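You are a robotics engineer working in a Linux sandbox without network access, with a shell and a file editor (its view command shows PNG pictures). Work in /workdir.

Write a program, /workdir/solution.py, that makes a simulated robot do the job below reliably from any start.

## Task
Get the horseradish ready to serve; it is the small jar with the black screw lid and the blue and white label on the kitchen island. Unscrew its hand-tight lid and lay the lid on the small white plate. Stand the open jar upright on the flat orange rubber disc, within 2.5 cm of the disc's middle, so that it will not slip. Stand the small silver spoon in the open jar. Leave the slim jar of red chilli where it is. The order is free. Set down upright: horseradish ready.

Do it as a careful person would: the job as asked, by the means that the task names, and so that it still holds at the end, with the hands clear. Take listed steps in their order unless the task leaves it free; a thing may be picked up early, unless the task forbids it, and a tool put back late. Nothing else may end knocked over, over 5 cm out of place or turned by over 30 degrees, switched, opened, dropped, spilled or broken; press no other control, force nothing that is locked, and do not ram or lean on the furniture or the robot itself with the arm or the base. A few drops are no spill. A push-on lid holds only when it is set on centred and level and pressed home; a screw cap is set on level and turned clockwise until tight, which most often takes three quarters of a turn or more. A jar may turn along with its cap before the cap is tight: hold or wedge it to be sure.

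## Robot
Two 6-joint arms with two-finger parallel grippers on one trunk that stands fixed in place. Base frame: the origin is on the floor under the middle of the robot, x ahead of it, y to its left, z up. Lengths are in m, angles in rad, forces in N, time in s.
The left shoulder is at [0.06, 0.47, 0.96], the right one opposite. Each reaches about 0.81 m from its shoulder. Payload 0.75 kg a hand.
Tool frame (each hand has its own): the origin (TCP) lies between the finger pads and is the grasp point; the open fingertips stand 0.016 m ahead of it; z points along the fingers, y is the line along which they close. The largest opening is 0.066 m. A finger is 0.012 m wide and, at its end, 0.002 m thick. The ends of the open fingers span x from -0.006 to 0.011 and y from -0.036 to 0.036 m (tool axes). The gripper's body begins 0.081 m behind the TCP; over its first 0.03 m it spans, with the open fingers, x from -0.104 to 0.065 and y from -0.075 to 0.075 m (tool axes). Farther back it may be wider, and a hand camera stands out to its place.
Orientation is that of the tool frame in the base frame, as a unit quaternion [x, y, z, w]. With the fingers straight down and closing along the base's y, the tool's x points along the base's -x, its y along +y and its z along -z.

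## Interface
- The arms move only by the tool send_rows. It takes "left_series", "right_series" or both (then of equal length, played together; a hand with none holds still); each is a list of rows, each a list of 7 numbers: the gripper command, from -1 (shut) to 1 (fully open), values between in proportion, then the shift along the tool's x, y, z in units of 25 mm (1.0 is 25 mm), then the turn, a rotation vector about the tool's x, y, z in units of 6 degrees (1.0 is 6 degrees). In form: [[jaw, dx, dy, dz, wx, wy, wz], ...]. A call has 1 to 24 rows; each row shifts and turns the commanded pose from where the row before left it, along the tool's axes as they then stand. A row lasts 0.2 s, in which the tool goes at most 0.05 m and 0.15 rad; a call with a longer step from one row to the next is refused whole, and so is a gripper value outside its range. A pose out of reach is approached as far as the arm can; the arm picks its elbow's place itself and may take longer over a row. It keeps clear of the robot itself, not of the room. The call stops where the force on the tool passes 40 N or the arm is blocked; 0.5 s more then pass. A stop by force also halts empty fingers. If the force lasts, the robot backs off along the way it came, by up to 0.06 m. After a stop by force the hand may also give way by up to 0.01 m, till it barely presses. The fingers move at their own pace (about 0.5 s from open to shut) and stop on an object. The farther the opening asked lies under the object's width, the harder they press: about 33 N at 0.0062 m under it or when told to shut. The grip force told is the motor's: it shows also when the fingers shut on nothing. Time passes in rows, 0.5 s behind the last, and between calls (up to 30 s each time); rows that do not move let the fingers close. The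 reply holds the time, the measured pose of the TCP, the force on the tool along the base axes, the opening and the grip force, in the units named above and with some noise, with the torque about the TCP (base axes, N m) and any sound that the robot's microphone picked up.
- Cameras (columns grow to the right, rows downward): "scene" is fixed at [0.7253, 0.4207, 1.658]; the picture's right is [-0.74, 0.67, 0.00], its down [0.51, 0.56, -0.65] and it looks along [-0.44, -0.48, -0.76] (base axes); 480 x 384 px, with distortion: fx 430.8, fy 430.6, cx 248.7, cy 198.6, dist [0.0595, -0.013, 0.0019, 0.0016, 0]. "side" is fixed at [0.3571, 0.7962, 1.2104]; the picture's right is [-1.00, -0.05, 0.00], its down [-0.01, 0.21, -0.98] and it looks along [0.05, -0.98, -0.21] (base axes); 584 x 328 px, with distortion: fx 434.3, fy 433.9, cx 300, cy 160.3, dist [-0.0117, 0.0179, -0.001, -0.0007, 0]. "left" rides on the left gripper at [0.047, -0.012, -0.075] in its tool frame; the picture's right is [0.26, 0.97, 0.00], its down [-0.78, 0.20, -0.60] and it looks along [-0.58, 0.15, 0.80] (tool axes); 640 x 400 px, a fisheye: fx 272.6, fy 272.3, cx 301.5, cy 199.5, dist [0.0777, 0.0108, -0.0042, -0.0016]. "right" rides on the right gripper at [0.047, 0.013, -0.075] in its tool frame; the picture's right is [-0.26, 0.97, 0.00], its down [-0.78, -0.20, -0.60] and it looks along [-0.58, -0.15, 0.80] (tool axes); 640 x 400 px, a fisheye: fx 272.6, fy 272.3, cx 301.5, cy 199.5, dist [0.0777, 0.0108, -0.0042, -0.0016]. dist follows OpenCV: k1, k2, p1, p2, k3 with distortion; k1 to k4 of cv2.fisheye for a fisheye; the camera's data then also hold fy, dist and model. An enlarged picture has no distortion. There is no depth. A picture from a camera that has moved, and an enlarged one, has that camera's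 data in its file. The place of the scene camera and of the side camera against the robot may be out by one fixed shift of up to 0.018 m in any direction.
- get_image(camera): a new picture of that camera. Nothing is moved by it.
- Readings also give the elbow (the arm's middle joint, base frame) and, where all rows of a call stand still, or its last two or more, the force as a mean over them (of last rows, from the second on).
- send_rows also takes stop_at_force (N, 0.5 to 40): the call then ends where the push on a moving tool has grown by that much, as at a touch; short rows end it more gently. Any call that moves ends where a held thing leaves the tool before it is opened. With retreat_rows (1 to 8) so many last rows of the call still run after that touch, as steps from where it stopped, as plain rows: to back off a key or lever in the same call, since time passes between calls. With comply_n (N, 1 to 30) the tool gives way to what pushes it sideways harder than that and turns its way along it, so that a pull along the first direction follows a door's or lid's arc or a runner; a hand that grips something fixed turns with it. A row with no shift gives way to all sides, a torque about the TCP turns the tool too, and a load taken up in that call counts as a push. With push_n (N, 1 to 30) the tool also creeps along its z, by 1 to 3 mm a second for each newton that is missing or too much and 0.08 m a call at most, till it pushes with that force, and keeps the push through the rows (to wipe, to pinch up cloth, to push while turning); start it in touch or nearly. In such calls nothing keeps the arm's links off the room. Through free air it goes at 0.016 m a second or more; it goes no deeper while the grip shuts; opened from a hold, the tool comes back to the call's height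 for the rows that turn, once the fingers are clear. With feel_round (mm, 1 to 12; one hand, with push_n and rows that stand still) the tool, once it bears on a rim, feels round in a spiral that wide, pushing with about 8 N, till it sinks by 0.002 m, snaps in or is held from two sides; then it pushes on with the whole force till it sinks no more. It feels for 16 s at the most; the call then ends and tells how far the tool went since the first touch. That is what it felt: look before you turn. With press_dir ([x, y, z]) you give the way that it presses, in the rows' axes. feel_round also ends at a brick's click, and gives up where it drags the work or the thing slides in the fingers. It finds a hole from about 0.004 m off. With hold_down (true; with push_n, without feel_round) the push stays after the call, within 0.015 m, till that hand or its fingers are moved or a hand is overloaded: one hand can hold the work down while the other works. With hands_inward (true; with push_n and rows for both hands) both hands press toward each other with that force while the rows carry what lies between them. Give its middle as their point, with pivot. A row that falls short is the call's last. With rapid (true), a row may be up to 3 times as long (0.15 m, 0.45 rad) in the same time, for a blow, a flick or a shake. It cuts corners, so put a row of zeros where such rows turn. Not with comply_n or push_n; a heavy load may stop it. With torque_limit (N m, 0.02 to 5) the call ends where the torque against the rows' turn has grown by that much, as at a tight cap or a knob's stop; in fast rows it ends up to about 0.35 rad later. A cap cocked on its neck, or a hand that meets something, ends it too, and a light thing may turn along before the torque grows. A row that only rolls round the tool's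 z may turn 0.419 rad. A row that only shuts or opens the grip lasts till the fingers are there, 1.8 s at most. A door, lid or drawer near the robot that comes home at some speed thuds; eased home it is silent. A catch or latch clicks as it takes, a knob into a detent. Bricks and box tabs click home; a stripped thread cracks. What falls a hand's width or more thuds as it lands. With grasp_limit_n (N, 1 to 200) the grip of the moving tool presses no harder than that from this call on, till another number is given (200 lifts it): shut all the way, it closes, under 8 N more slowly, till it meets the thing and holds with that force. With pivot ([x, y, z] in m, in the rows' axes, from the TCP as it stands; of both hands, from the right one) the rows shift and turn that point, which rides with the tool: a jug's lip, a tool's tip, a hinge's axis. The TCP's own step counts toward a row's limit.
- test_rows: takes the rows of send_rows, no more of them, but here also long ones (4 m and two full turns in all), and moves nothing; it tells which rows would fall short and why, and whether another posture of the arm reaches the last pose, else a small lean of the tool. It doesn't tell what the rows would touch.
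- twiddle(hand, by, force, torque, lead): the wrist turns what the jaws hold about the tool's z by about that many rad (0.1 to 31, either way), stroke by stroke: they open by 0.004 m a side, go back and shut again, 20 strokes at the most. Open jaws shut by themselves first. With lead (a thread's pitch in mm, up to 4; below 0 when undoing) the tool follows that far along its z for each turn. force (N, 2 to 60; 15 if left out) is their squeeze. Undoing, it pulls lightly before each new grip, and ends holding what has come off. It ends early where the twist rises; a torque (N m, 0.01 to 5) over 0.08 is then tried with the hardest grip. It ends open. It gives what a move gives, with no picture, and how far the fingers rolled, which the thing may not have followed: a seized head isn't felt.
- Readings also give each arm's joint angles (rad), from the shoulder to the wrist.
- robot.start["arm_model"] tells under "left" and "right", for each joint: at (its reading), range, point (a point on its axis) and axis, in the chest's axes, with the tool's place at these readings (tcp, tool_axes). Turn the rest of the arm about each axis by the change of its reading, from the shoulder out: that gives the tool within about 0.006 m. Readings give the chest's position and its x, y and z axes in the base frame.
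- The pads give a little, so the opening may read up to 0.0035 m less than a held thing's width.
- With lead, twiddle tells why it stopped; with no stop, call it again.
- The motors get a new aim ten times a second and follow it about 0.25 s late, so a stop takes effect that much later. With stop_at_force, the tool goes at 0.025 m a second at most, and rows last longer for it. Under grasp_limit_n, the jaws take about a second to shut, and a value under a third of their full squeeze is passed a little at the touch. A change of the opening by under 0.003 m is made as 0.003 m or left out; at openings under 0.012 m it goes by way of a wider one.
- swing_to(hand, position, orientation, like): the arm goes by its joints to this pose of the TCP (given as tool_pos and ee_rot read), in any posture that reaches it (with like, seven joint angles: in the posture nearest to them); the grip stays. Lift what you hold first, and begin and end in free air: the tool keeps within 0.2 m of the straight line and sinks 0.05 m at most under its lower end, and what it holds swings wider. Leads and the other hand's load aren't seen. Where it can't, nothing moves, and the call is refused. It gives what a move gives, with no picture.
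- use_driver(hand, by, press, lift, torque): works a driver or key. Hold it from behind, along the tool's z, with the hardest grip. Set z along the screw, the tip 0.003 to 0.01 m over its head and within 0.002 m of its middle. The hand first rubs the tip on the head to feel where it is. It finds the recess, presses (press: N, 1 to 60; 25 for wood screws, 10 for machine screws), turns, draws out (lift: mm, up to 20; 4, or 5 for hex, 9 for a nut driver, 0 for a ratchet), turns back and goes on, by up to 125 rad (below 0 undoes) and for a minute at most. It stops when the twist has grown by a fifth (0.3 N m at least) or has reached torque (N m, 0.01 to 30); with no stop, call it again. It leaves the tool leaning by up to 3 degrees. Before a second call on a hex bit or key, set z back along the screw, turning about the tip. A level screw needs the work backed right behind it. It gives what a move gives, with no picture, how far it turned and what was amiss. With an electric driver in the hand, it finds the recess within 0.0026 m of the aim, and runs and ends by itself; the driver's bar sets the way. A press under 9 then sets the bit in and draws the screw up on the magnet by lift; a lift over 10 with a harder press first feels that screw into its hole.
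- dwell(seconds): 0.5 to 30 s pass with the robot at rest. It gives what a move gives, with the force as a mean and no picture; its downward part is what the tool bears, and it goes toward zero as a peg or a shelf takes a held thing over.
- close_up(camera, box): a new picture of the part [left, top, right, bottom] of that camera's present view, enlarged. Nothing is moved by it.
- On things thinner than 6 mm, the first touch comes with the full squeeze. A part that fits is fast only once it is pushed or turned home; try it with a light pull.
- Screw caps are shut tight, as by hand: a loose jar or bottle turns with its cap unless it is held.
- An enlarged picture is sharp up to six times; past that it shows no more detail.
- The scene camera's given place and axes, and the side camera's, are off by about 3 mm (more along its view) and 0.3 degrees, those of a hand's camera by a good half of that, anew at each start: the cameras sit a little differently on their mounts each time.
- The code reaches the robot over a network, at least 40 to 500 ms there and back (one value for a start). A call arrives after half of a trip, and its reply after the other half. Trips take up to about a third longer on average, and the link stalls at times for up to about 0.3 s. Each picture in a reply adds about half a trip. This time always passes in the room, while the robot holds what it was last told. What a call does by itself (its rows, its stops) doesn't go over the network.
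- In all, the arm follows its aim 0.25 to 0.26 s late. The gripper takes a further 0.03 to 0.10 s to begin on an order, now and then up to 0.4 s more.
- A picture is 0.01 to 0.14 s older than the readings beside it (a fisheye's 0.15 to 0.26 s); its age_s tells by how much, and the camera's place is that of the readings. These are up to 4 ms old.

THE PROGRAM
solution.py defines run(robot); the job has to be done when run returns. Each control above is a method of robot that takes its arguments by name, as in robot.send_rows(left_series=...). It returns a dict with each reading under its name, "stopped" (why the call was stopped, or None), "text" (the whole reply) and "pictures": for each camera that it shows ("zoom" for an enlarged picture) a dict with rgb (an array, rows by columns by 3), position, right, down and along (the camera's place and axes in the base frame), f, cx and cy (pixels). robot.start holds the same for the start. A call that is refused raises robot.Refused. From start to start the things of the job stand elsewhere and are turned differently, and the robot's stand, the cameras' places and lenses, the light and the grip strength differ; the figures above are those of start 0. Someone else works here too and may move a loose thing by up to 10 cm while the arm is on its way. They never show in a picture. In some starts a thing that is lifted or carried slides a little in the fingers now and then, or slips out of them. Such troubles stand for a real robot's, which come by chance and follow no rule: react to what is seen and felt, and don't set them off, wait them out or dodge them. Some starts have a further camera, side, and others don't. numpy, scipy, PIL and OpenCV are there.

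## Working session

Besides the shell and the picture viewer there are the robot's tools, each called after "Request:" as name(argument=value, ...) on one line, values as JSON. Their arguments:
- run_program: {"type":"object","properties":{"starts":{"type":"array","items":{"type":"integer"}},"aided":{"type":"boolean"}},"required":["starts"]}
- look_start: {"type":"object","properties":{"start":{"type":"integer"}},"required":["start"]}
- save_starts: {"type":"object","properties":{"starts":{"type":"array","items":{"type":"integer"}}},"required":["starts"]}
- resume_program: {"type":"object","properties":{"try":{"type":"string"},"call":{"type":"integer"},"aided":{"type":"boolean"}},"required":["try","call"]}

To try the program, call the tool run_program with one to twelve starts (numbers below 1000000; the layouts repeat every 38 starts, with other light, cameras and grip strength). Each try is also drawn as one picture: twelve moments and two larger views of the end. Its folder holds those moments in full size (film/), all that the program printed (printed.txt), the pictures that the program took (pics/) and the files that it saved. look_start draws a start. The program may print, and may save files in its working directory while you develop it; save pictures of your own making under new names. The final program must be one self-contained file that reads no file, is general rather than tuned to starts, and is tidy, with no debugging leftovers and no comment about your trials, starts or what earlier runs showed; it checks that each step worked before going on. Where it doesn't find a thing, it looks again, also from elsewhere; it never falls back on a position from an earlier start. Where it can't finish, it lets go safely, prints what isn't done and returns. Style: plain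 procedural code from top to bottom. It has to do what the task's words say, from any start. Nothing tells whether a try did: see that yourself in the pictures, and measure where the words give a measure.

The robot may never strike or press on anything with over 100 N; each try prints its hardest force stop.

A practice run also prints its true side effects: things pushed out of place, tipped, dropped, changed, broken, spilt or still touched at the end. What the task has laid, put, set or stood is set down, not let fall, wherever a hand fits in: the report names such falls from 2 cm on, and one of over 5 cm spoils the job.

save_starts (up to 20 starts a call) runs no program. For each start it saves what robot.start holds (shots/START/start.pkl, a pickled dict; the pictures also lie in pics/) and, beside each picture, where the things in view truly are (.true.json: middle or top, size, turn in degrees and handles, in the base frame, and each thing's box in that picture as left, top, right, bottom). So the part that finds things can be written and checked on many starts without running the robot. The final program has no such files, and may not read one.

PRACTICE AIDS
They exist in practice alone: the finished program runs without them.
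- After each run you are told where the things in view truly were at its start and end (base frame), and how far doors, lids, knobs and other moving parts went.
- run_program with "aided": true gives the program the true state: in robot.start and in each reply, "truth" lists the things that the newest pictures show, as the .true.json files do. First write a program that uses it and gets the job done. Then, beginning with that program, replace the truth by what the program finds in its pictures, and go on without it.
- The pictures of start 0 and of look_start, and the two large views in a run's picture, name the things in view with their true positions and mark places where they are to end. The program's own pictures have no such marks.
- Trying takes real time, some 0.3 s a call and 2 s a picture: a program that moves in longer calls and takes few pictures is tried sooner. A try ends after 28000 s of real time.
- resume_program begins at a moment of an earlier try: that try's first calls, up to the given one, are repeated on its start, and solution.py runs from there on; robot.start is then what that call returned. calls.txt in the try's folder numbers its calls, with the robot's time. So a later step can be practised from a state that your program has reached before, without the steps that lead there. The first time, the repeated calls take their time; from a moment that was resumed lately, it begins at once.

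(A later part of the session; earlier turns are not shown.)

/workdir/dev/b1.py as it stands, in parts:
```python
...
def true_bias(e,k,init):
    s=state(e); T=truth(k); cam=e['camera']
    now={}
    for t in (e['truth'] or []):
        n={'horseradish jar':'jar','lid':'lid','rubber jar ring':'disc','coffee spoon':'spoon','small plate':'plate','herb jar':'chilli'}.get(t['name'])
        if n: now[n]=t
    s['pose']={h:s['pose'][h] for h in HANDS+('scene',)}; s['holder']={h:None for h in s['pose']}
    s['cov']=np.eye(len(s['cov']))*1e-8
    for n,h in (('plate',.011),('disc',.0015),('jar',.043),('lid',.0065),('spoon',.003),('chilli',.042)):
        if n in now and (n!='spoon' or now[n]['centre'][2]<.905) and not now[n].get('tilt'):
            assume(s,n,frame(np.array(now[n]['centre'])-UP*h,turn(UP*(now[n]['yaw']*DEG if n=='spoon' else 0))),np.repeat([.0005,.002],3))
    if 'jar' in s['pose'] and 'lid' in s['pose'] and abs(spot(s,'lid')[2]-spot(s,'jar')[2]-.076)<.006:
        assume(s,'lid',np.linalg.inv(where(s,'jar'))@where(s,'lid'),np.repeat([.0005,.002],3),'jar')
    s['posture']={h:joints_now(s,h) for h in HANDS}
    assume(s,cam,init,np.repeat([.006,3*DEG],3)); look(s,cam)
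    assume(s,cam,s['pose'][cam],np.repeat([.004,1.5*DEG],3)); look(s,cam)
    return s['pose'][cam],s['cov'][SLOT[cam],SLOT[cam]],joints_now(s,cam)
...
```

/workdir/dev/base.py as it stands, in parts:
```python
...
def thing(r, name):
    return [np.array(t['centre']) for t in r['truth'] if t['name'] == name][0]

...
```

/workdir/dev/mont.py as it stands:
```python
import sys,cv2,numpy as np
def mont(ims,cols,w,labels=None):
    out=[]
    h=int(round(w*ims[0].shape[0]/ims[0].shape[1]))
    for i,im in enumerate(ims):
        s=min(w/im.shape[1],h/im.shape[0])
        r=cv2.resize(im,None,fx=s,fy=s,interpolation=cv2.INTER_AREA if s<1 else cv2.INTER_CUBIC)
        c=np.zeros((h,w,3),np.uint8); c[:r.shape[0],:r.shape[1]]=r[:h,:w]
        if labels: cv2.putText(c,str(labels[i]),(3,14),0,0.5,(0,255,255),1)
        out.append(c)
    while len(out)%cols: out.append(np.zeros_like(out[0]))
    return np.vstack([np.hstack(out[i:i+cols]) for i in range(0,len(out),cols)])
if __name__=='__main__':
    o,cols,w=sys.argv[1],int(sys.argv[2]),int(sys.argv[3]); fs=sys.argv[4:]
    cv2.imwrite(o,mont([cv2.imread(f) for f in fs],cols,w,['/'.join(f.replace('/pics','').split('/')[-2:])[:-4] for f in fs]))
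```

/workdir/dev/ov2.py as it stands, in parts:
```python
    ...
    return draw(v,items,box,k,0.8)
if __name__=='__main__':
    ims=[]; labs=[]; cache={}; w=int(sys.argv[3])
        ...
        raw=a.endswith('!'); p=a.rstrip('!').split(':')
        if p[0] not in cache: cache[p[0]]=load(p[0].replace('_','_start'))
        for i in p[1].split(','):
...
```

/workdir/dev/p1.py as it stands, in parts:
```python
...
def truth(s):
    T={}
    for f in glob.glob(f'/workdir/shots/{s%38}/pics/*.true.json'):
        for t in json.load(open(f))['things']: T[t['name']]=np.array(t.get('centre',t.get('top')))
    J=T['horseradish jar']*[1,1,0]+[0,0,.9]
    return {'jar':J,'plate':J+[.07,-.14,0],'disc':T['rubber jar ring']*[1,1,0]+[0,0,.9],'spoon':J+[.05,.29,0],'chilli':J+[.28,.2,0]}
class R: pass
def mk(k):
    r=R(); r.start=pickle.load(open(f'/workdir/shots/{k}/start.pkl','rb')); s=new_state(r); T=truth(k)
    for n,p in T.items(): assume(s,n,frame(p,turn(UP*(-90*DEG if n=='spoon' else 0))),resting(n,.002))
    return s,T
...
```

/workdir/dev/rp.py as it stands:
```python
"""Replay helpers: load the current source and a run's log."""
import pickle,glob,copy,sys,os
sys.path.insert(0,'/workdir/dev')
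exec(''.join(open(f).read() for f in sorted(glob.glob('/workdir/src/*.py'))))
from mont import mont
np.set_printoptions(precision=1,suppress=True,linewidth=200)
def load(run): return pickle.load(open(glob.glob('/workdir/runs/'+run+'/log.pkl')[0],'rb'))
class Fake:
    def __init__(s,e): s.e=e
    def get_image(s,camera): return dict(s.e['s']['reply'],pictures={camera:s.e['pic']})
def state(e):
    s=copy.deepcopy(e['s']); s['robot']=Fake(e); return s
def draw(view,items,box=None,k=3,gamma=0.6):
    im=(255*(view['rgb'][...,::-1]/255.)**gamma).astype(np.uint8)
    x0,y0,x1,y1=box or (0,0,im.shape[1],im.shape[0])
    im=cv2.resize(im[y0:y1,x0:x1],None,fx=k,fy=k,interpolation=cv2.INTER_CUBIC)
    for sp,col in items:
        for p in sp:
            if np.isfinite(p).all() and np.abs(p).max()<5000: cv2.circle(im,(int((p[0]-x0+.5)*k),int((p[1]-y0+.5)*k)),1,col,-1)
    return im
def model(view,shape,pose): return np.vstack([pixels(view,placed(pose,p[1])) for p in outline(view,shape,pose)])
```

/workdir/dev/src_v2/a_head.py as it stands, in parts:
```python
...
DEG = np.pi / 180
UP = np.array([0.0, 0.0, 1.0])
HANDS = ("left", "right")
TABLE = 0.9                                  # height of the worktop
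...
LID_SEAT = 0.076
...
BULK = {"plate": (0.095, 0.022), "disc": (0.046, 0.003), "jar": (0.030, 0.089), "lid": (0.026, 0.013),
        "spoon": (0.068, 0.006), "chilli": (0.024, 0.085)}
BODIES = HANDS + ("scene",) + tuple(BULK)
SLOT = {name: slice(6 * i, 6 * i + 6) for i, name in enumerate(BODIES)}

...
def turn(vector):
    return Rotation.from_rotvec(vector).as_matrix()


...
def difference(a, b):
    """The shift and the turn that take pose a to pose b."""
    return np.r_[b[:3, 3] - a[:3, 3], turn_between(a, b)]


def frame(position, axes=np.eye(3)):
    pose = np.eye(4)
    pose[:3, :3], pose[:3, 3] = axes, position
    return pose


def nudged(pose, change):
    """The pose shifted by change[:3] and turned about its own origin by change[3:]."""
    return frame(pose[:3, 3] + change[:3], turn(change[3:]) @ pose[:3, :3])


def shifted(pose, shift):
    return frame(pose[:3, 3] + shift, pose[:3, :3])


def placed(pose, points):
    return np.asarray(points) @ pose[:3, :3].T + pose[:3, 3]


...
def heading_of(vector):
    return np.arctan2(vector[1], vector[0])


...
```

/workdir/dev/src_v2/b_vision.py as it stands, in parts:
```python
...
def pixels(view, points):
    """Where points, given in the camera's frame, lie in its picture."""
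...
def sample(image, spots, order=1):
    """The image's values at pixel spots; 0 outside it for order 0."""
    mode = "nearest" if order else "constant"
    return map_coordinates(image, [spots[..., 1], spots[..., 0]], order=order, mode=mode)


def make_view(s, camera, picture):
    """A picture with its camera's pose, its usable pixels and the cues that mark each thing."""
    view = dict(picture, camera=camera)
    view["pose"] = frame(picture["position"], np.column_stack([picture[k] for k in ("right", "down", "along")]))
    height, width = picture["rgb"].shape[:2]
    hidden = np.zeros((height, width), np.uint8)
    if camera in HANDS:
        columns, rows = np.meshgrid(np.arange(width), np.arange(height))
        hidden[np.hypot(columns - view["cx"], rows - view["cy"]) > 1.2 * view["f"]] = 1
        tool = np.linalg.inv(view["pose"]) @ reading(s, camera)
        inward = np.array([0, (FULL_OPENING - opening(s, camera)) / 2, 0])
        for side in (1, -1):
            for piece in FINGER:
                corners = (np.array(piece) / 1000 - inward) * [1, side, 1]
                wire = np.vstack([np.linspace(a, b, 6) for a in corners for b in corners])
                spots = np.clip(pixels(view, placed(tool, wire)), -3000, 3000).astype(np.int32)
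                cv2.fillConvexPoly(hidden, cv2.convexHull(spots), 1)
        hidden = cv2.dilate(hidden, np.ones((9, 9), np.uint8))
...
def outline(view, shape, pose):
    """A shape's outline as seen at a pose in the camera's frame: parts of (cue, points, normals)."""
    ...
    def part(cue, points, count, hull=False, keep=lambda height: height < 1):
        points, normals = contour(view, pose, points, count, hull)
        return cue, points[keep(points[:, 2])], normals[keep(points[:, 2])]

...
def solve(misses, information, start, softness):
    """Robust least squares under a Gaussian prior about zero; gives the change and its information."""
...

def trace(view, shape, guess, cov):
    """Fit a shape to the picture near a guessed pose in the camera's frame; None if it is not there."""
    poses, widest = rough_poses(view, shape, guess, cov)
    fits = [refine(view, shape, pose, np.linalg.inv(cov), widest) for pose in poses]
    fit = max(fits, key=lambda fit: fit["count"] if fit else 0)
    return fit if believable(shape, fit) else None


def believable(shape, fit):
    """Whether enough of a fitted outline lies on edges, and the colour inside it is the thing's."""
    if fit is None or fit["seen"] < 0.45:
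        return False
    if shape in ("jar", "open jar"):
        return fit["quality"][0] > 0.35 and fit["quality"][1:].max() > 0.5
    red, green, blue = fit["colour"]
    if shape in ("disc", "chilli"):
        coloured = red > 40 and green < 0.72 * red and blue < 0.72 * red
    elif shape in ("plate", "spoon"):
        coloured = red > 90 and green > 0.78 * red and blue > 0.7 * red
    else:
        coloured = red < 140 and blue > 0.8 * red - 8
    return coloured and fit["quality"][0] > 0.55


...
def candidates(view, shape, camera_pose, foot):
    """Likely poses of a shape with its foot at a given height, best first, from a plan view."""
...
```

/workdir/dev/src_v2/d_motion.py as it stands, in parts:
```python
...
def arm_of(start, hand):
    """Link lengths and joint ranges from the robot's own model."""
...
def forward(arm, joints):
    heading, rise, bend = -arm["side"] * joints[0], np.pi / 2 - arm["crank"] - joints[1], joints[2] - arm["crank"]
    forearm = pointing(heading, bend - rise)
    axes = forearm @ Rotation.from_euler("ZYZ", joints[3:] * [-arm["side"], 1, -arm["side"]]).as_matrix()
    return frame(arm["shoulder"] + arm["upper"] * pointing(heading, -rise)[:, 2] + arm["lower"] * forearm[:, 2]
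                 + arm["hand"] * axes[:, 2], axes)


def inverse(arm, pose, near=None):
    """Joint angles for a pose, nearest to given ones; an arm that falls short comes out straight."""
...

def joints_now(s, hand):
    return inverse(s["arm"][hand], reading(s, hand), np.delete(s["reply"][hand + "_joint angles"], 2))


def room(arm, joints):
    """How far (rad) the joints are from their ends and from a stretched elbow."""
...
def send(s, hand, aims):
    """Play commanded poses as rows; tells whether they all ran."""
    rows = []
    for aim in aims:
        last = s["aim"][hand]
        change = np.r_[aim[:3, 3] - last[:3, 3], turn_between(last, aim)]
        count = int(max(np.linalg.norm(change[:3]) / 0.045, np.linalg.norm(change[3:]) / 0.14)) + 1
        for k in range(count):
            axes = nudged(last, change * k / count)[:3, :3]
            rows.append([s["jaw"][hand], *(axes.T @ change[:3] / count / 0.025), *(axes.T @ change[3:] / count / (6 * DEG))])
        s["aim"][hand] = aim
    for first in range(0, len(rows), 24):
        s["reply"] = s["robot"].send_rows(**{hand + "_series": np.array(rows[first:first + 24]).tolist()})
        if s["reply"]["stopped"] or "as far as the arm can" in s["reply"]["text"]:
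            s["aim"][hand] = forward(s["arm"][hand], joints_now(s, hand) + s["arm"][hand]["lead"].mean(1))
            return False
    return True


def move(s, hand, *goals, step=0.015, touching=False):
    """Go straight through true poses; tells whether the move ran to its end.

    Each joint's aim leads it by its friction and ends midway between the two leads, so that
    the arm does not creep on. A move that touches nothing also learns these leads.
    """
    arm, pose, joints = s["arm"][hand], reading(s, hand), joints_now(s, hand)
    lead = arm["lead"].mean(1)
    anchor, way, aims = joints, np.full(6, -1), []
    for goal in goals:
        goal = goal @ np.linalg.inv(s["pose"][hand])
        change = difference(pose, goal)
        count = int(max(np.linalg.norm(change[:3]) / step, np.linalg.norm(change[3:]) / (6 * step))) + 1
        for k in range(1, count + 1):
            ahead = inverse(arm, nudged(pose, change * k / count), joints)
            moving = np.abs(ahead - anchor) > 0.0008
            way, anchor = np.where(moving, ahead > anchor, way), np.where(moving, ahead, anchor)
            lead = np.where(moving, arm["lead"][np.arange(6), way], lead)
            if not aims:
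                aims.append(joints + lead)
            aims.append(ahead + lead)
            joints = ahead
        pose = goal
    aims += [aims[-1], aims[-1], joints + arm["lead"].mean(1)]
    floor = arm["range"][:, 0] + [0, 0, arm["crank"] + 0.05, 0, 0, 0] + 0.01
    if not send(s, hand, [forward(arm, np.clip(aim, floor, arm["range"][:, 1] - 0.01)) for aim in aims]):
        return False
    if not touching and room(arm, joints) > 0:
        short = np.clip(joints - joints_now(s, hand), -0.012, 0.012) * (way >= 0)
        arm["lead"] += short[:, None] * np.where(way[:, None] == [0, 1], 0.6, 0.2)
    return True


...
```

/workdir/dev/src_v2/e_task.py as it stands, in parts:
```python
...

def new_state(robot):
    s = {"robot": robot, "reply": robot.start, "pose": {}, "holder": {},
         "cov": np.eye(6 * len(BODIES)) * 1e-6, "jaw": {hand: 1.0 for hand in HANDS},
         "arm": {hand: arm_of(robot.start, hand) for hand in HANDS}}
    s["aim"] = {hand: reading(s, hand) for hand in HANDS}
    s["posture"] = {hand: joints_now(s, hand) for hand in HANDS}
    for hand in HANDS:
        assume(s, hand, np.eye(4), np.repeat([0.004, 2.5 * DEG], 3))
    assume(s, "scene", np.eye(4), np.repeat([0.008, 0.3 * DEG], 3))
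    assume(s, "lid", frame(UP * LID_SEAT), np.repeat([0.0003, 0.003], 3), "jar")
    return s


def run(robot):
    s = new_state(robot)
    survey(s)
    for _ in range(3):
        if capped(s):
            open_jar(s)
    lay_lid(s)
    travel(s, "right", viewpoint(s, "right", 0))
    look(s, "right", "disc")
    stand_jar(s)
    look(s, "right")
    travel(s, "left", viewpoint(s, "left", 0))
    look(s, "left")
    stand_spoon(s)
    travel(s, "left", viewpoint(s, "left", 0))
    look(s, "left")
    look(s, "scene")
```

```bash
cd /workdir && python3 - <<'E'
import re
p='src/a_head.py'; t=open(p).read()
t=t.replace('''BODIES = HANDS + ("scene",) + tuple(BULK)
''','''# What the filter estimates: the errors of each tool's pose and joint readings, of the scene camera's
# place and of the outline being fitted, and the poses of the things. Each takes six numbers.
BODIES = HANDS + ("left joints", "right joints", "scene", "outline") + tuple(BULK)
''')
t=t.replace('''    """The pose shifted by change[:3] and turned about its own origin by change[3:]."""
''','''    """The pose shifted by change[:3] and turned about its own origin by change[3:]."""
''')
open(p,'w').write(t)
E
cat > src/c_filter.py <<'E'
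# ---------------------------------------------------------------- what is where

def reading(s, hand):
    """The tool's pose as the motors tell it."""
    return frame(s["reply"][hand + "_tool_pos"], Rotation.from_quat(s["reply"][hand + "_ee_rot"]).as_matrix())


def opening(s, hand):
    return s["reply"][hand + "_opening"]


def note(s, reply):
    """Keep the robot's newest readings."""
    s["reply"] = reply
    s["joints"] = {hand: inverse(s["arm"][hand], reading(s, hand), np.delete(reply[hand + "_joint angles"], 2))
                   for hand in HANDS}


def true_joints(s, hand, poses=None):
    return s["joints"][hand] + (poses or s["pose"])[hand + " joints"]


def where(s, name, poses=None):
    """The true pose of a hand or a thing in the base frame."""
    poses = poses or s["pose"]
    if name in HANDS:
        return forward(s["arm"][name], true_joints(s, name, poses)) @ poses[name]
    holder = s["holder"].get(name)
    return where(s, holder, poses) @ poses[name] if holder else poses[name]


def known(s, name):
    return name in s["pose"] and (not s["holder"][name] or known(s, s["holder"][name]))


def carrier(s, name):
    """The hand that holds a thing, if any."""
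    holder = s["holder"].get(name)
    return holder if holder is None or holder in HANDS else carrier(s, holder)


def capped(s):
    return s["holder"].get("lid") == "jar"


def spot(s, name):
    return where(s, name)[:3, 3]


def camera_pose(s, view, poses=None):
    camera = view["camera"]
    if camera in HANDS:
        return where(s, camera, poses) @ view["mount"]
    return shifted((poses or s["pose"])[camera] @ view["mount"], view["position"])


def changed(s, change):
    """All estimates with a change of the filter's numbers applied."""
    poses = dict(s["pose"])
    for name, pose in s["pose"].items():
        if change[SLOT[name]].any():
            poses[name] = pose + change[SLOT[name]] if pose.ndim == 1 else nudged(pose, change[SLOT[name]])
    return poses


def slope_of(s, pose_from):
    """How a pose that follows from the estimates goes with each of the filter's numbers."""
    pose = pose_from(s["pose"])
    return np.stack([difference(pose, pose_from(changed(s, 1e-4 * unit))) for unit in np.eye(len(s["cov"]))], 1) / 1e-4


def doubt(s, name, spread):
    """Widen the uncertainty of a pose by so much along and about each axis."""
    s["cov"][SLOT[name], SLOT[name]] += np.diag(np.square(spread))


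def assume(s, name, pose, spread, holder=None):
    """Start afresh with a pose, in the base frame or in that of what holds the thing."""
    s["pose"][name], s["holder"][name] = pose, holder
    s["cov"][SLOT[name], :] = s["cov"][:, SLOT[name]] = 0
    doubt(s, name, spread)


def derive(s, name, pose_from, spread, holder):
    """Give a thing a pose that follows from the estimates, and with it their errors."""
    slope = np.eye(len(s["cov"]))
    slope[SLOT[name]] = slope_of(s, pose_from)
    s["pose"][name], s["holder"][name], s["cov"] = pose_from(s["pose"]), holder, slope @ s["cov"] @ slope.T
    doubt(s, name, spread)


def loosely(shift, degrees):
    return np.repeat([shift, degrees * DEG], 3)


def resting(name, spread):
    """The uncertainty of a thing that lies level somewhere within spread."""
    return [spread, spread, 0.002 if name == "lid" else 0.0004, 0.003, 0.003, 8 * spread if name == "spoon" else 0.001]


def take(s, hand, name):
    """Note that a hand has shut on a thing."""
    derive(s, name, lambda poses: np.linalg.inv(where(s, hand, poses)) @ where(s, name, poses), loosely(0.002, 2), hand)


def leave(s, name, floor):
    """Note that a thing now stands free at a given height."""
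    def standing(poses):
        pose = where(s, name, poses)
        return frame([pose[0, 3], pose[1, 3], floor], turn(UP * heading_of(pose[:3, 0])))

    derive(s, name, standing, resting(name, 0.003), None)


def shape_of(s, name):
    return "open jar" if name == "jar" and not capped(s) else name


def seen_at(s, view, name, poses):
    """The pose of a thing's outline in the camera's frame."""
    return np.linalg.inv(camera_pose(s, view, poses)) @ where(s, name, poses) @ poses["outline"]


def learn(s, view, name, fit):
    """Correct all estimates by the edges that a thing's outline was fitted to."""
    def misses(trial):
        spots = pixels(view, placed(seen_at(s, view, name, changed(s, trial)), fit["points"]))
        return np.sum((spots - fit["spots"]) * fit["normals"], 1) / 1.5

    information = np.linalg.inv(s["cov"])
    change, _ = solve(misses, information, np.zeros(len(information)), 20.0)
    change, gained = solve(misses, information, change, 0.6)
    s["pose"], s["cov"] = changed(s, change), np.linalg.inv(information + gained)
    assume(s, "outline", np.eye(4), loosely(0.0006, 0.4))


def follow(s, view, name, strictness):
    """Fit a thing near where it is expected; tells whether it was there."""
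    shape, guess = shape_of(s, name), seen_at(s, view, name, s["pose"])
    if guess[2, 3] < 0.01:
        return False
    points = np.vstack([part[1] for part in outline(view, shape, guess)])
    if sample(view["usable"], pixels(view, placed(guess, points)), 0).mean() < 0.35:
        return False
    slope = slope_of(s, lambda poses: seen_at(s, view, name, poses))
    fit = trace(view, shape, guess, slope @ s["cov"] @ slope.T, strictness)
    if fit is not None:
        learn(s, view, name, fit)
    return fit is not None


def seek(s, view, name):
    """Search for a thing, within a hand's breadth of where it was or else everywhere, and start afresh with it."""
    mark, rise = ("lid", LID_SEAT) if name == "jar" and capped(s) else (name, 0.0)
    shape, camera = shape_of(s, mark), camera_pose(s, view)
    slope = slope_of(s, lambda poses: camera_pose(s, view, poses))
    wobble = np.sqrt(np.diag(slope @ s["cov"] @ slope.T)[3:].max())
    for pose in candidates(view, shape, camera, TABLE + rise):
        if known(s, name) and np.linalg.norm((pose[:3, 3] - spot(s, name))[:2]) > 0.13:
            continue
        spread = loosely(0.012 if name == "chilli" else 0.005, wobble / DEG + 1)
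        fit = trace(view, shape, np.linalg.inv(camera) @ pose, np.diag(spread ** 2), 0.0)
        if fit is not None:
            assume(s, name, shifted(pose, -UP * rise), resting(name, 0.05))
            learn(s, view, mark, fit)
            return True
    return False


def look(s, camera, *wanted):
    """Take a picture and update all that it shows; tells whether the wanted things were found."""
    note(s, s["robot"].get_image(camera=camera))
    view = make_view(s, camera, s["reply"]["pictures"][camera])
    for hand in HANDS:
        travelled = min(np.abs(s["joints"][hand] - s["posture"][hand]).max(), 1.0)
        doubt(s, hand, loosely(0.0002 + 0.002 * travelled, 0.05 + 0.5 * travelled))
    s["posture"] = s["joints"]
    shown = set()
    for strictness in (0.15, 0.0):
        shown |= {name for name in BULK if name not in shown and known(s, name) and follow(s, view, name, strictness)}
    if capped(s) and "lid" in shown:
        shown.add("jar")
    shown |= {name for name in wanted if name not in shown and not carrier(s, name) and seek(s, view, name)}
    return shown >= set(wanted)


E
python3 - <<'E'
p='/workdir/src/b_vision.py'; t=open(p).read()
t=t.replace('''    view["pose"] = frame(picture["position"], np.column_stack([picture[k] for k in ("right", "down", "along")]))
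''','''    pose = frame(picture["position"], np.column_stack([picture[k] for k in ("right", "down", "along")]))
    view["mount"] = np.linalg.inv(reading(s, camera) if camera in HANDS else frame(picture["position"])) @ pose
''')
t=t.replace('tool = np.linalg.inv(view["pose"]) @ reading(s, camera)','tool = np.linalg.inv(view["mount"])')
t=t.replace('def trace(view, shape, guess, cov):','def trace(view, shape, guess, cov, strictness):').replace('believable(shape, fit) else','believable(shape, fit, strictness) else')
t=t.replace('def believable(shape, fit):','def believable(shape, fit, strictness):')
t=t.replace('return fit["quality"][0] > 0.35 and fit["quality"][1:].max() > 0.5','return fit["quality"][0] > 0.35 + strictness and fit["quality"][1:].max() > 0.5 + strictness')
t=t.replace('return coloured and fit["quality"][0] > 0.55','return coloured and fit["quality"][0] > 0.55 + strictness')
open(p,'w').write(t)
p='/workdir/src/d_motion.py'; t=open(p).read()
t=t.replace('''def joints_now(s, hand):
    return inverse(s["arm"][hand], reading(s, hand), np.delete(s["reply"][hand + "_joint angles"], 2))


''','')
t=t.replace('''        s["reply"] = s["robot"].send_rows(**{hand + "_series": np.array(rows[first:first + 24]).tolist()})''','''        note(s, s["robot"].send_rows(**{hand + "_series": np.array(rows[first:first + 24]).tolist()}))''')
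t=t.replace('forward(s["arm"][hand], joints_now(s, hand) + s["arm"][hand]["lead"].mean(1))','forward(s["arm"][hand], s["joints"][hand] + s["arm"][hand]["lead"].mean(1))')
t=t.replace('''    arm, pose, joints = s["arm"][hand], reading(s, hand), joints_now(s, hand)
    lead = arm["lead"].mean(1)
''','''    arm, joints = s["arm"][hand], true_joints(s, hand)
    pose, lead = forward(arm, joints), arm["lead"].mean(1)
''')
t=t.replace('''    if not send(s, hand, [forward(arm, np.clip(aim, floor, arm["range"][:, 1] - 0.01)) for aim in aims]):''','''    aims = np.clip(np.array(aims) - s["pose"][hand + " joints"], floor, arm["range"][:, 1] - 0.01)
    if not send(s, hand, [forward(arm, aim) for aim in aims]):''')
t=t.replace('joints_now','true_joints')
open(p,'w').write(t)
p='/workdir/src/e_task.py'; t=open(p).read()
a=t.index('def new_state'); b=t.index('def run(')
t=t[:a]+'''def new_state(robot):
    s = {"robot": robot, "pose": {}, "holder": {}, "cov": np.eye(6 * len(BODIES)) * 1e-6,
         "jaw": {hand: 1.0 for hand in HANDS}, "arm": {hand: arm_of(robot.start, hand) for hand in HANDS}}
    note(s, robot.start)
    s["aim"], s["posture"] = {hand: reading(s, hand) for hand in HANDS}, s["joints"]
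    for hand in HANDS:
        assume(s, hand, np.eye(4), loosely(0.003, 0.4))
        assume(s, hand + " joints", np.zeros(6), np.array([2, 2, 2, 4, 3, 4]) * DEG)
        # The joints' errors turn the tool far more than they shift it.
        slope = slope_of(s, lambda poses: where(s, hand, poses))[:3]
        s["cov"] = np.linalg.inv(np.linalg.inv(s["cov"]) + slope.T @ slope / 0.007 ** 2)
    assume(s, "scene", np.eye(4), loosely(0.008, 0.3))
    assume(s, "outline", np.eye(4), loosely(0.0006, 0.4))
    assume(s, "lid", frame(UP * LID_SEAT), loosely(0.0003, 0.2), "jar")
    return s


'''+t[b:]
open(p,'w').write(t)
E
cat > dev/h1.py <<'E'
"""Hand errors at the start posture over the saved starts, with the things at their true places."""
from rp import *
from p1 import truth,R
U=np.repeat([1000,1/DEG],3)
class Rob:
    def __init__(s,k): s.start=pickle.load(open(f'/workdir/shots/{k}/start.pkl','rb'))
    def get_image(s,camera): return s.start
for k in range(int(sys.argv[1]),40,2):
    s=new_state(Rob(k)); T=truth(k)
    for n,p in T.items(): assume(s,n,frame(p,turn(UP*(-90*DEG if n=='spoon' else 0))),resting(n,.0007))
    o='%2d'%k
    for h in HANDS:
        look(s,h); b=np.linalg.inv(reading(s,h))@where(s,h); sl=slope_of(s,lambda p: where(s,h,p)); sd=np.sqrt(np.diag(sl@s['cov']@sl.T))*U
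        o+='  %s %s sd %.1f %.1f'%(h[0],' '.join('%5.1f'%x for x in difference(np.eye(4),b)*U),sd[:3].max(),sd[3:].max())
    print(o,flush=True)
E
cd dev; export OMP_NUM_THREADS=1; time (python3 h1.py 0 > h0.txt & python3 h1.py 1 > h1.txt; wait); sort -n h0.txt h1.txt
```

```text
 0  l   2.3  -4.5   0.2   0.9  -0.5  -1.1 sd 5.0 0.8  r   4.9   2.2  -5.0  -0.9   0.6   4.5 sd 2.9 0.4
 1  l  -0.0   0.0  -0.0   0.0  -0.0   0.0 sd 6.5 4.2  r  -2.2  -1.4  -0.8   0.5   0.6  -1.3 sd 5.0 1.3
 2  l  -3.7   4.5   1.7  -2.6  -2.1   2.5 sd 5.5 1.0  r  -3.1  -5.3  -0.2   0.8   1.4   2.0 sd 4.6 1.8
 3  l   1.5  -1.8   1.2   1.2   2.2   1.1 sd 5.2 0.8  r   2.9  -0.7  -2.7  -0.5   1.1   0.8 sd 4.8 1.8
 4  l   1.2   3.9   2.1  -1.6   1.1   0.6 sd 4.2 0.6  r   3.4  -0.8  -8.3  -0.7  -0.7  -1.4 sd 3.5 0.7
 5  l   5.2  -4.3  -1.3   2.2   0.8  -0.3 sd 3.9 0.7  r   0.0   0.0   0.0  -0.0  -0.0   0.0 sd 6.4 4.2
 6  l  -0.0  -1.2   1.0   0.0   0.1  -6.3 sd 4.9 0.7  r   0.0   0.0   0.0  -0.0  -0.0  -0.0 sd 6.3 4.3
 7  l   0.0  -1.4   0.6   1.2   1.7  -1.0 sd 5.3 0.8  r   1.9   1.4  -5.0  -0.9  -1.2  -1.6 sd 4.9 3.1
 8  l   0.7  -1.8  -0.8  -0.5  -1.9  -1.2 sd 4.5 0.7  r   3.3 -10.0  -9.8   0.7   1.7  -2.2 sd 3.6 0.7
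 9  l   1.6  -0.5   1.6   0.0   0.9   2.8 sd 4.4 0.6  r  -0.0   0.0   0.0  -0.0   0.0   0.0 sd 6.3 4.2
10  l  -0.0   0.5   0.4  -0.2   0.2   0.0 sd 5.1 0.8  r  -1.3   3.7  -1.6  -1.3  -0.7  -1.8 sd 4.0 0.5
11  l  -4.5   1.4   3.8  -1.9  -1.5  -1.2 sd 3.8 0.6  r   4.8   5.5  -4.4  -1.4  -0.7  -2.1 sd 2.8 0.4
12  l   2.5   0.3  -1.2   0.6   0.5  -0.0 sd 4.6 0.8  r   2.2  -0.9 -11.4  -0.3  -2.0  -3.7 sd 3.6 0.7
13  l  -0.0  -0.0   0.0  -0.0  -0.0  -0.0 sd 6.5 4.1  r   2.5   0.3  -3.8   0.4  -1.9  -0.6 sd 3.2 0.5
14  l  -3.3  -0.3  -3.5   0.1  -2.7  -1.5 sd 5.2 0.8  r  -2.9  -0.4  -0.4   3.0  -1.8  -4.7 sd 2.9 0.4
15  l   0.9   2.9   4.5  -1.3   2.3   2.5 sd 4.0 0.6  r  -1.6  -2.2   0.8   2.6  -1.3  -1.5 sd 4.5 1.8
16  l   2.8  -2.6  -2.8   1.7   0.7   3.4 sd 3.6 0.5  r  -0.8  -3.3  -5.7   1.4  -2.3  -5.5 sd 3.4 0.7
17  l   1.0  -2.7  -1.8   1.0  -1.2   1.8 sd 4.0 0.7  r  -1.1  -2.3  -1.8   2.4  -3.6  -0.5 sd 3.5 0.8
18  l   6.7  -5.6  -2.7   3.0   1.8  -1.4 sd 4.5 0.7  r   5.9  -5.4 -10.1  -0.2   2.0   0.6 sd 3.6 0.7
19  l   1.8   1.3  -0.6  -0.4  -0.3   0.1 sd 4.6 0.7  r   0.8  -5.9  -6.2   1.8  -1.1  -0.9 sd 3.3 0.7
20  l   2.8  -0.2   0.7  -0.9  -0.7   4.3 sd 4.3 0.6  r   4.2  -3.5 -10.3  -1.2   1.0   3.4 sd 3.4 0.7
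21  l   1.9  -1.2  -3.8   0.1  -2.0   0.8 sd 4.3 0.8  r  -7.0  -7.4   2.2   2.1   1.7  -0.2 sd 4.6 1.5
22  l  -1.4   4.7   1.6  -2.5  -0.5  -0.1 sd 4.1 0.6  r   0.5  -5.3  -4.3   2.8  -1.7  -1.1 sd 3.3 0.7
23  l  -3.1   4.0   1.8  -2.1  -0.9  -1.5 sd 4.6 0.8  r   2.0  -6.2  -6.8   1.4  -0.3  -3.8 sd 3.2 0.7
24  l   3.2   0.8  -4.3   0.4  -0.6  -0.8 sd 4.1 0.7  r   5.9   3.7  -7.9  -0.1  -1.6  -1.9 sd 4.4 0.8
25  l  -4.7   6.5   3.7  -4.3  -1.9  -0.2 sd 4.6 0.8  r  -1.2   1.4  -2.2  -1.0  -1.0   2.5 sd 3.9 0.6
26  l  -2.6   3.9   0.7  -1.8  -0.7  -2.2 sd 4.7 0.6  r  -6.9  -4.6   1.0   3.0  -1.5  -2.0 sd 4.9 1.4
27  l  -3.4   3.4   0.2  -1.9  -2.1  -0.5 sd 5.3 0.8  r  -0.0   0.0   0.0   0.0  -0.0   0.0 sd 6.3 4.2
28  l  -1.1   3.0   4.9  -1.9   0.7  -3.4 sd 4.2 0.6  r   3.2  -6.0  -4.0   0.9   1.9  -1.5 sd 3.6 0.7
29  l  -2.1   2.3   0.3  -1.3  -1.2  -0.5 sd 4.1 0.5  r  -0.7   1.7   0.2   2.3  -2.8  -1.7 sd 3.1 0.4
30  l   1.1   0.4   2.6  -1.1  -0.1   2.8 sd 4.2 0.7  r   1.5  -1.9  -9.6   1.7  -2.6   2.4 sd 3.3 0.7
31  l   3.9  -1.8  -3.4   2.2   0.1  -2.7 sd 4.4 0.7  r   1.0 -10.0  -8.0   0.1   1.8  -3.5 sd 3.2 0.7
32  l   2.3  -5.7  -3.3   0.5  -3.3   2.7 sd 4.6 0.7  r  -4.5 -12.1   3.2   3.4   1.6  -0.1 sd 3.3 0.8
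33  l   3.1  -2.6   0.7   1.4   1.4  -3.3 sd 4.4 0.6  r   5.3  -5.4  -9.6  -1.2   2.8  -0.8 sd 3.6 0.7
34  l   1.5   3.8   1.9  -2.9   0.3   3.2 sd 3.9 0.7  r   0.2  -6.1  -3.1   0.7   1.1  -2.1 sd 3.7 0.7
35  l   4.0  -1.7  -2.7   0.7  -0.3  -2.2 sd 4.1 0.6  r  -3.5  -4.2   4.7   0.4   2.9   0.2 sd 4.4 1.4
36  l   2.8   3.7   4.3  -2.2   2.0   3.4 sd 4.4 0.6  r   0.0   0.0  -0.0   0.0  -0.0  -0.0 sd 6.3 4.3
37  l   4.3  -3.9  -3.1   1.4   0.1  -1.9 sd 4.5 0.7  r  -4.4  -6.0   0.4   3.3  -1.6  -1.0 sd 4.5 1.4
38  l  -2.5  -1.8  -1.2   1.2  -0.3  -0.3 sd 5.5 0.8  r  -1.4  -1.7  -1.7  -1.2   0.6   4.2 sd 3.8 0.5
39  l  -0.5  -3.1  -3.5   1.0  -2.3  -4.1 sd 4.8 0.7  r   3.1  -3.4  -5.6  -0.2   0.8  -2.9 sd 3.5 0.7
real	1m7.576s
user	1m54.039s
sys	0m1.185s
```

```bash
cd /workdir/dev && cat > r2.py <<'E'
"""Replay the looks of a run with the present filter: r2.py run [last]"""
from rp import *
import rp
from p1 import truth,R
U=np.repeat([1000,1/DEG],3)
_f=lambda v:'['+' '.join('%.1f'%x for x in v)+']'
TR={'horseradish jar':('jar',.043),'lid':('lid',.0065),'rubber jar ring':('disc',.0015),'coffee spoon':('spoon',.003),'small plate':('plate',.011),'herb jar':('chilli',.042)}
def truths(e):
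    t=e['truth']
    if isinstance(t,dict): t=t.get('things')
    return {TR[x['name']][0]:(np.array(x['centre']),TR[x['name']][1],x) for x in t or [] if x['name'] in TR}
def replay(run,last=999,quiet=False):
    L=load(run.replace('_','_start')); k=int(run.split('_')[1]); fits=[]
    ob=rp.believable
    def bel(shape,fit,*a):
        ok=ob(shape,fit,*a); fits.append((shape,ok,fit)); return ok
    rp.believable=bel
    r=R(); r.start=pickle.load(open(f'/workdir/shots/{k%38}/start.pkl','rb'))
    e0=[e for e in L if 'pic' in e][0]; r.start=dict(r.start,**e0['s']['reply'])
    s=new_state(r); out={}; T={}
    for hand in HANDS: s['arm'][hand]=e0['s']['arm'][hand]
    for i,e in enumerate(L[:last+1]):
        if 'pic' not in e: continue
        old=e['s']; note(s,old['reply']); T.update(truths(e))
        for n in ('jar','lid','spoon'):
            if n in s['pose'] and n not in old['pose'] and i>8: del s['pose'][n],s['holder'][n]
            if n in s['pose'] and n in old['pose'] and old['holder'][n]!=s['holder'][n]:
                if old['holder'][n]=='left' and n=='jar': take(s,'left','jar')
                elif old['holder'][n]: assume(s,n,old['pose'][n],loosely(.003,2),old['holder'][n])
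                else: assume(s,n,frame(T[n][0]-UP*T[n][1]),resting(n,.004))
            elif s['holder'].get(n) in HANDS: doubt(s,n,[0.0015,0.0007,0.002,.7*DEG,2*DEG,.7*DEG])
        if capped(s) and s['holder'].get('jar'): doubt(s,'lid',[0,0,.0005,0,0,0])
        s['robot']=Fake(e); fits.clear(); cam=e['camera']
        pre=copy.deepcopy({a:b for a,b in s.items() if a!='robot'})
        ok=look(s,cam,*e['wanted'])
        out[i]=dict(e,s=pre,fits=list(fits),after=dict(s['pose']),holder=dict(s['holder']),cov=s['cov'].copy())
        if quiet: continue
        last_fit={}
        for n,g,f in fits: last_fit[n]=(g,f)
        txt=' '.join('%s%s%s'%(n.replace('open ','o')[:5],'+' if g else '-','/'.join('%.0f'%(100*q) for q in f['quality']) if f else '') for n,(g,f) in last_fit.items())
        inn=_f(difference(where(pre,cam),where(s,cam))*U) if cam in HANDS else ''
        err=' '.join(n+_f((placed(where(s,n),[0,0,h])-c)*1000) for n,(c,h,_) in truths(e).items() if known(s,n) and n in('jar','lid','spoon') and (n!='lid' or not capped(s)))
        print('L%d %s %s| %s | inn%s | %s'%(i,cam[0],'' if ok else 'MISSED%s'%(e['wanted'],),txt,inn,err))
    rp.believable=ob
    if not quiet: print('dq',*[_f(s['pose'][h+' joints']/DEG)+_f(difference(np.eye(4),s['pose'][h])*U) for h in HANDS])
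    return out
if __name__=='__main__':
    o=replay(sys.argv[1],int(sys.argv[2]) if len(sys.argv)>2 else 999)
    pickle.dump(o,open('replay_%s.pkl'%sys.argv[1],'wb'))
E
sed -i "s/if p\[0\] not in cache: cache\[p\[0\]\]=load(p\[0\].replace('_','_start'))/if p[0] not in cache: cache[p[0]]=pickle.load(open('replay_%s.pkl'%p[0][1:],'rb')) if p[0][0]=='r' else load(p[0].replace('_','_start'))/" ov2.py
export OMP_NUM_THREADS=1; time (python3 r2.py 007_9 > a.txt 2>&1 & python3 r2.py 007_14 > b.txt 2>&1; wait); cat a.txt b.txt
```

```text
L0 s | plate+94 disc+96 spoon+73 | inn | spoon[-11.5 3.7 0.0]
L1 r | plate+91 disc-50 lid+73 chill+61 | inn[-3.4 10.0 21.3 10.4 2.4 -6.5] | jar[17.8 3.6 -0.1] spoon[-5.5 -5.8 0.0]
L2 l MISSED('disc', 'chilli')| disc+92 jar- lid- spoon+63 plate+69 | inn[-3.1 -3.6 2.7 -0.7 0.1 -2.2] | jar[18.6 3.8 -0.1] spoon[-4.4 -5.3 -0.0]
L3 r | plate+96 disc-48 jar-50/17 lid+67 chill-50 | inn[0.3 -0.8 0.1 -0.1 0.0 0.2] | jar[18.4 3.8 -0.2] spoon[-4.3 -5.1 -0.0]
L5 r | plate+90 disc-52 jar-49/7 lid+62 chill-46 | inn[0.0 -0.1 0.1 -0.0 0.0 0.0] | jar[18.6 4.0 -0.2] spoon[-4.3 -5.1 -0.0]
L6 r | disc+60 lid+75 chill-45 | inn[5.1 -12.0 -6.9 -0.6 -0.7 4.2] | jar[8.4 7.1 -0.2] spoon[1.6 3.2 -0.0]
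L8 r | disc-54 lid+73 chill- | inn[0.0 -0.3 0.2 0.0 0.0 0.0] | jar[8.1 6.8 -0.3] spoon[1.4 3.1 -0.0]
L9 r | plate-100 disc-50 jar-53/16 lid+77 chill+55 | inn[-1.1 2.2 -0.5 0.1 -0.1 -0.1] | jar[8.1 8.0 -0.3] spoon[2.0 4.1 -0.0]
L11 r | plate-81 disc-52 jar-56/9 lid+78 chill+66 | inn[-0.3 0.8 -0.2 0.0 -0.0 -0.0] | jar[8.3 8.4 -0.3] spoon[2.2 4.5 -0.0]
L12 r | disc+56 lid+77 chill-41 | inn[-0.2 0.0 -0.5 -0.3 -0.0 0.1] | jar[6.8 7.7 -0.3] spoon[2.1 5.1 -0.0]
L14 r | plate+91 disc+66 ojar-49/0/48 spoon+78 chill-54 | inn[-0.5 0.3 0.5 -0.2 -0.2 0.5] | jar[6.1 8.3 -0.2] spoon[2.2 5.6 0.0]
L16 r | plate+91 disc+60 spoon+74 chill-39 | inn[0.1 -0.0 0.2 0.0 0.0 0.0] | spoon[2.2 5.5 0.0]
L17 l | disc+94 spoon+56 | inn[0.5 0.5 -0.6 -0.1 0.1 0.0] | spoon[1.9 5.6 0.0]
dq [-1.2 -0.3 0.1 1.5 0.2 -3.5][2.0 1.5 -0.9 0.3 -0.1 -0.0] [-3.2 -0.3 -0.7 9.6 -1.5 -1.2][4.5 2.2 -4.0 -0.7 -0.1 -0.3]
L0 s | plate+91 disc+90 spoon+83 | inn | spoon[1.0 -2.7 0.0]
L1 r | plate+86 disc+98 lid+77 chill+61 | inn[-0.6 -3.5 1.0 -4.1 -2.0 4.9] | jar[0.4 0.2 -0.1] spoon[-2.6 1.2 0.0]
L2 l MISSED('disc', 'chilli')| disc+98 spoon-46 chill-46 | inn[4.1 5.2 2.9 1.5 -2.7 0.2] | jar[1.1 -1.7 -0.1] spoon[-1.8 -0.8 0.0]
L4 r | plate+82 disc+98 jar-60/14 lid+63 chill-39 | inn[0.0 -0.4 0.6 0.1 0.1 0.0] | jar[1.0 -1.5 -0.2] spoon[-2.0 -0.4 0.0]
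L5 r | disc+90 jar-42/9 lid+73 spoon+73 | inn[1.6 2.0 -2.8 -0.7 0.2 -0.2] | jar[2.3 -0.8 -0.2] spoon[-1.6 0.3 -0.0]
L6 l MISSED('jar',)| plate-39 disc+94 jar-48/12 lid-50 | inn[-9.9 -6.2 -4.5 0.2 0.1 -0.6] | jar[4.1 -0.4 -0.2] spoon[0.4 0.7 0.0]
L7 l | plate-28 disc+90 jar-55/5 lid+61 | inn[2.0 0.2 -2.5 0.1 -0.4 0.0] | jar[3.0 0.1 -0.1] spoon[0.2 2.0 -0.0]
L9 r | disc+97 jar-45/7 lid+77 spoon+84 | inn[0.1 -0.2 0.0 -0.1 0.1 0.0] | jar[2.8 -0.1 -0.1] spoon[-0.4 1.5 0.0]
L10 r | disc+91 jar-55/14 lid+73 spoon+71 | inn[-0.3 -0.0 -0.0 -0.1 -0.0 0.0] | jar[2.6 -0.2 -0.1] spoon[-0.7 1.2 0.0]
L11 l MISSED('jar',)| plate-45 disc+88 jar-53/10 lid-48 | inn[-0.7 0.5 -0.8 0.1 0.1 -0.1] | jar[2.5 -0.2 -0.1] spoon[-0.7 1.3 0.0]
L12 l MISSED('jar',)| plate- disc+98 jar-59/15 lid- | inn[-0.3 -0.2 0.9 0.1 -0.1 0.1] | jar[2.3 0.1 -0.1] spoon[-0.8 1.7 0.0]
L14 r | disc+88 jar-56/7 lid+73 spoon+69 | inn[-0.0 0.0 -0.0 -0.0 -0.0 -0.0] | jar[2.3 0.1 -0.1] spoon[-0.9 1.5 0.0]
L15 r | disc+94 jar-57/11 lid+77 spoon+67 chill- | inn[0.1 -0.0 -0.1 -0.1 -0.0 -0.0] | jar[2.4 0.2 -0.1] spoon[-0.8 1.5 0.0]
L16 l | plate-40 disc+90 jar-65/18 lid+73 | inn[0.3 -0.2 0.7 -0.1 -0.0 0.1] | jar[8.8 -16.8 0.0] spoon[-0.7 1.5 0.0]
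L17 l MISSED('jar',)| plate-36 disc+95 jar-25/44 lid- | inn[-0.0 -0.3 -0.0 -0.0 0.1 0.0] | jar[8.9 -16.9 0.0] spoon[-0.7 1.5 0.0]
L19 r | plate+80 disc+90 ojar-29/0/12 chill-39 | inn[0.6 0.5 0.1 0.1 -0.2 0.1] | jar[8.9 -16.8 0.0] spoon[-0.7 1.8 0.0]
L21 r | plate+85 disc+86 chill+57 | inn[-0.2 -0.5 -0.1 0.0 -0.0 0.1] | spoon[-0.7 1.7 0.0]
L22 l | disc+93 spoon-50 chill-61 | inn[-0.1 1.0 -0.2 -0.1 -0.2 0.1] | spoon[-0.6 1.6 0.0]
dq [1.6 -0.3 0.3 -4.3 -1.9 1.6][3.0 -0.4 2.0 -0.1 -0.6 -0.1] [1.2 0.6 -1.0 -3.1 0.8 -3.8][1.2 -2.1 -1.3 -0.5 0.3 -0.4]
real	0m40.799s
user	0m59.989s
sys	0m1.149s
```

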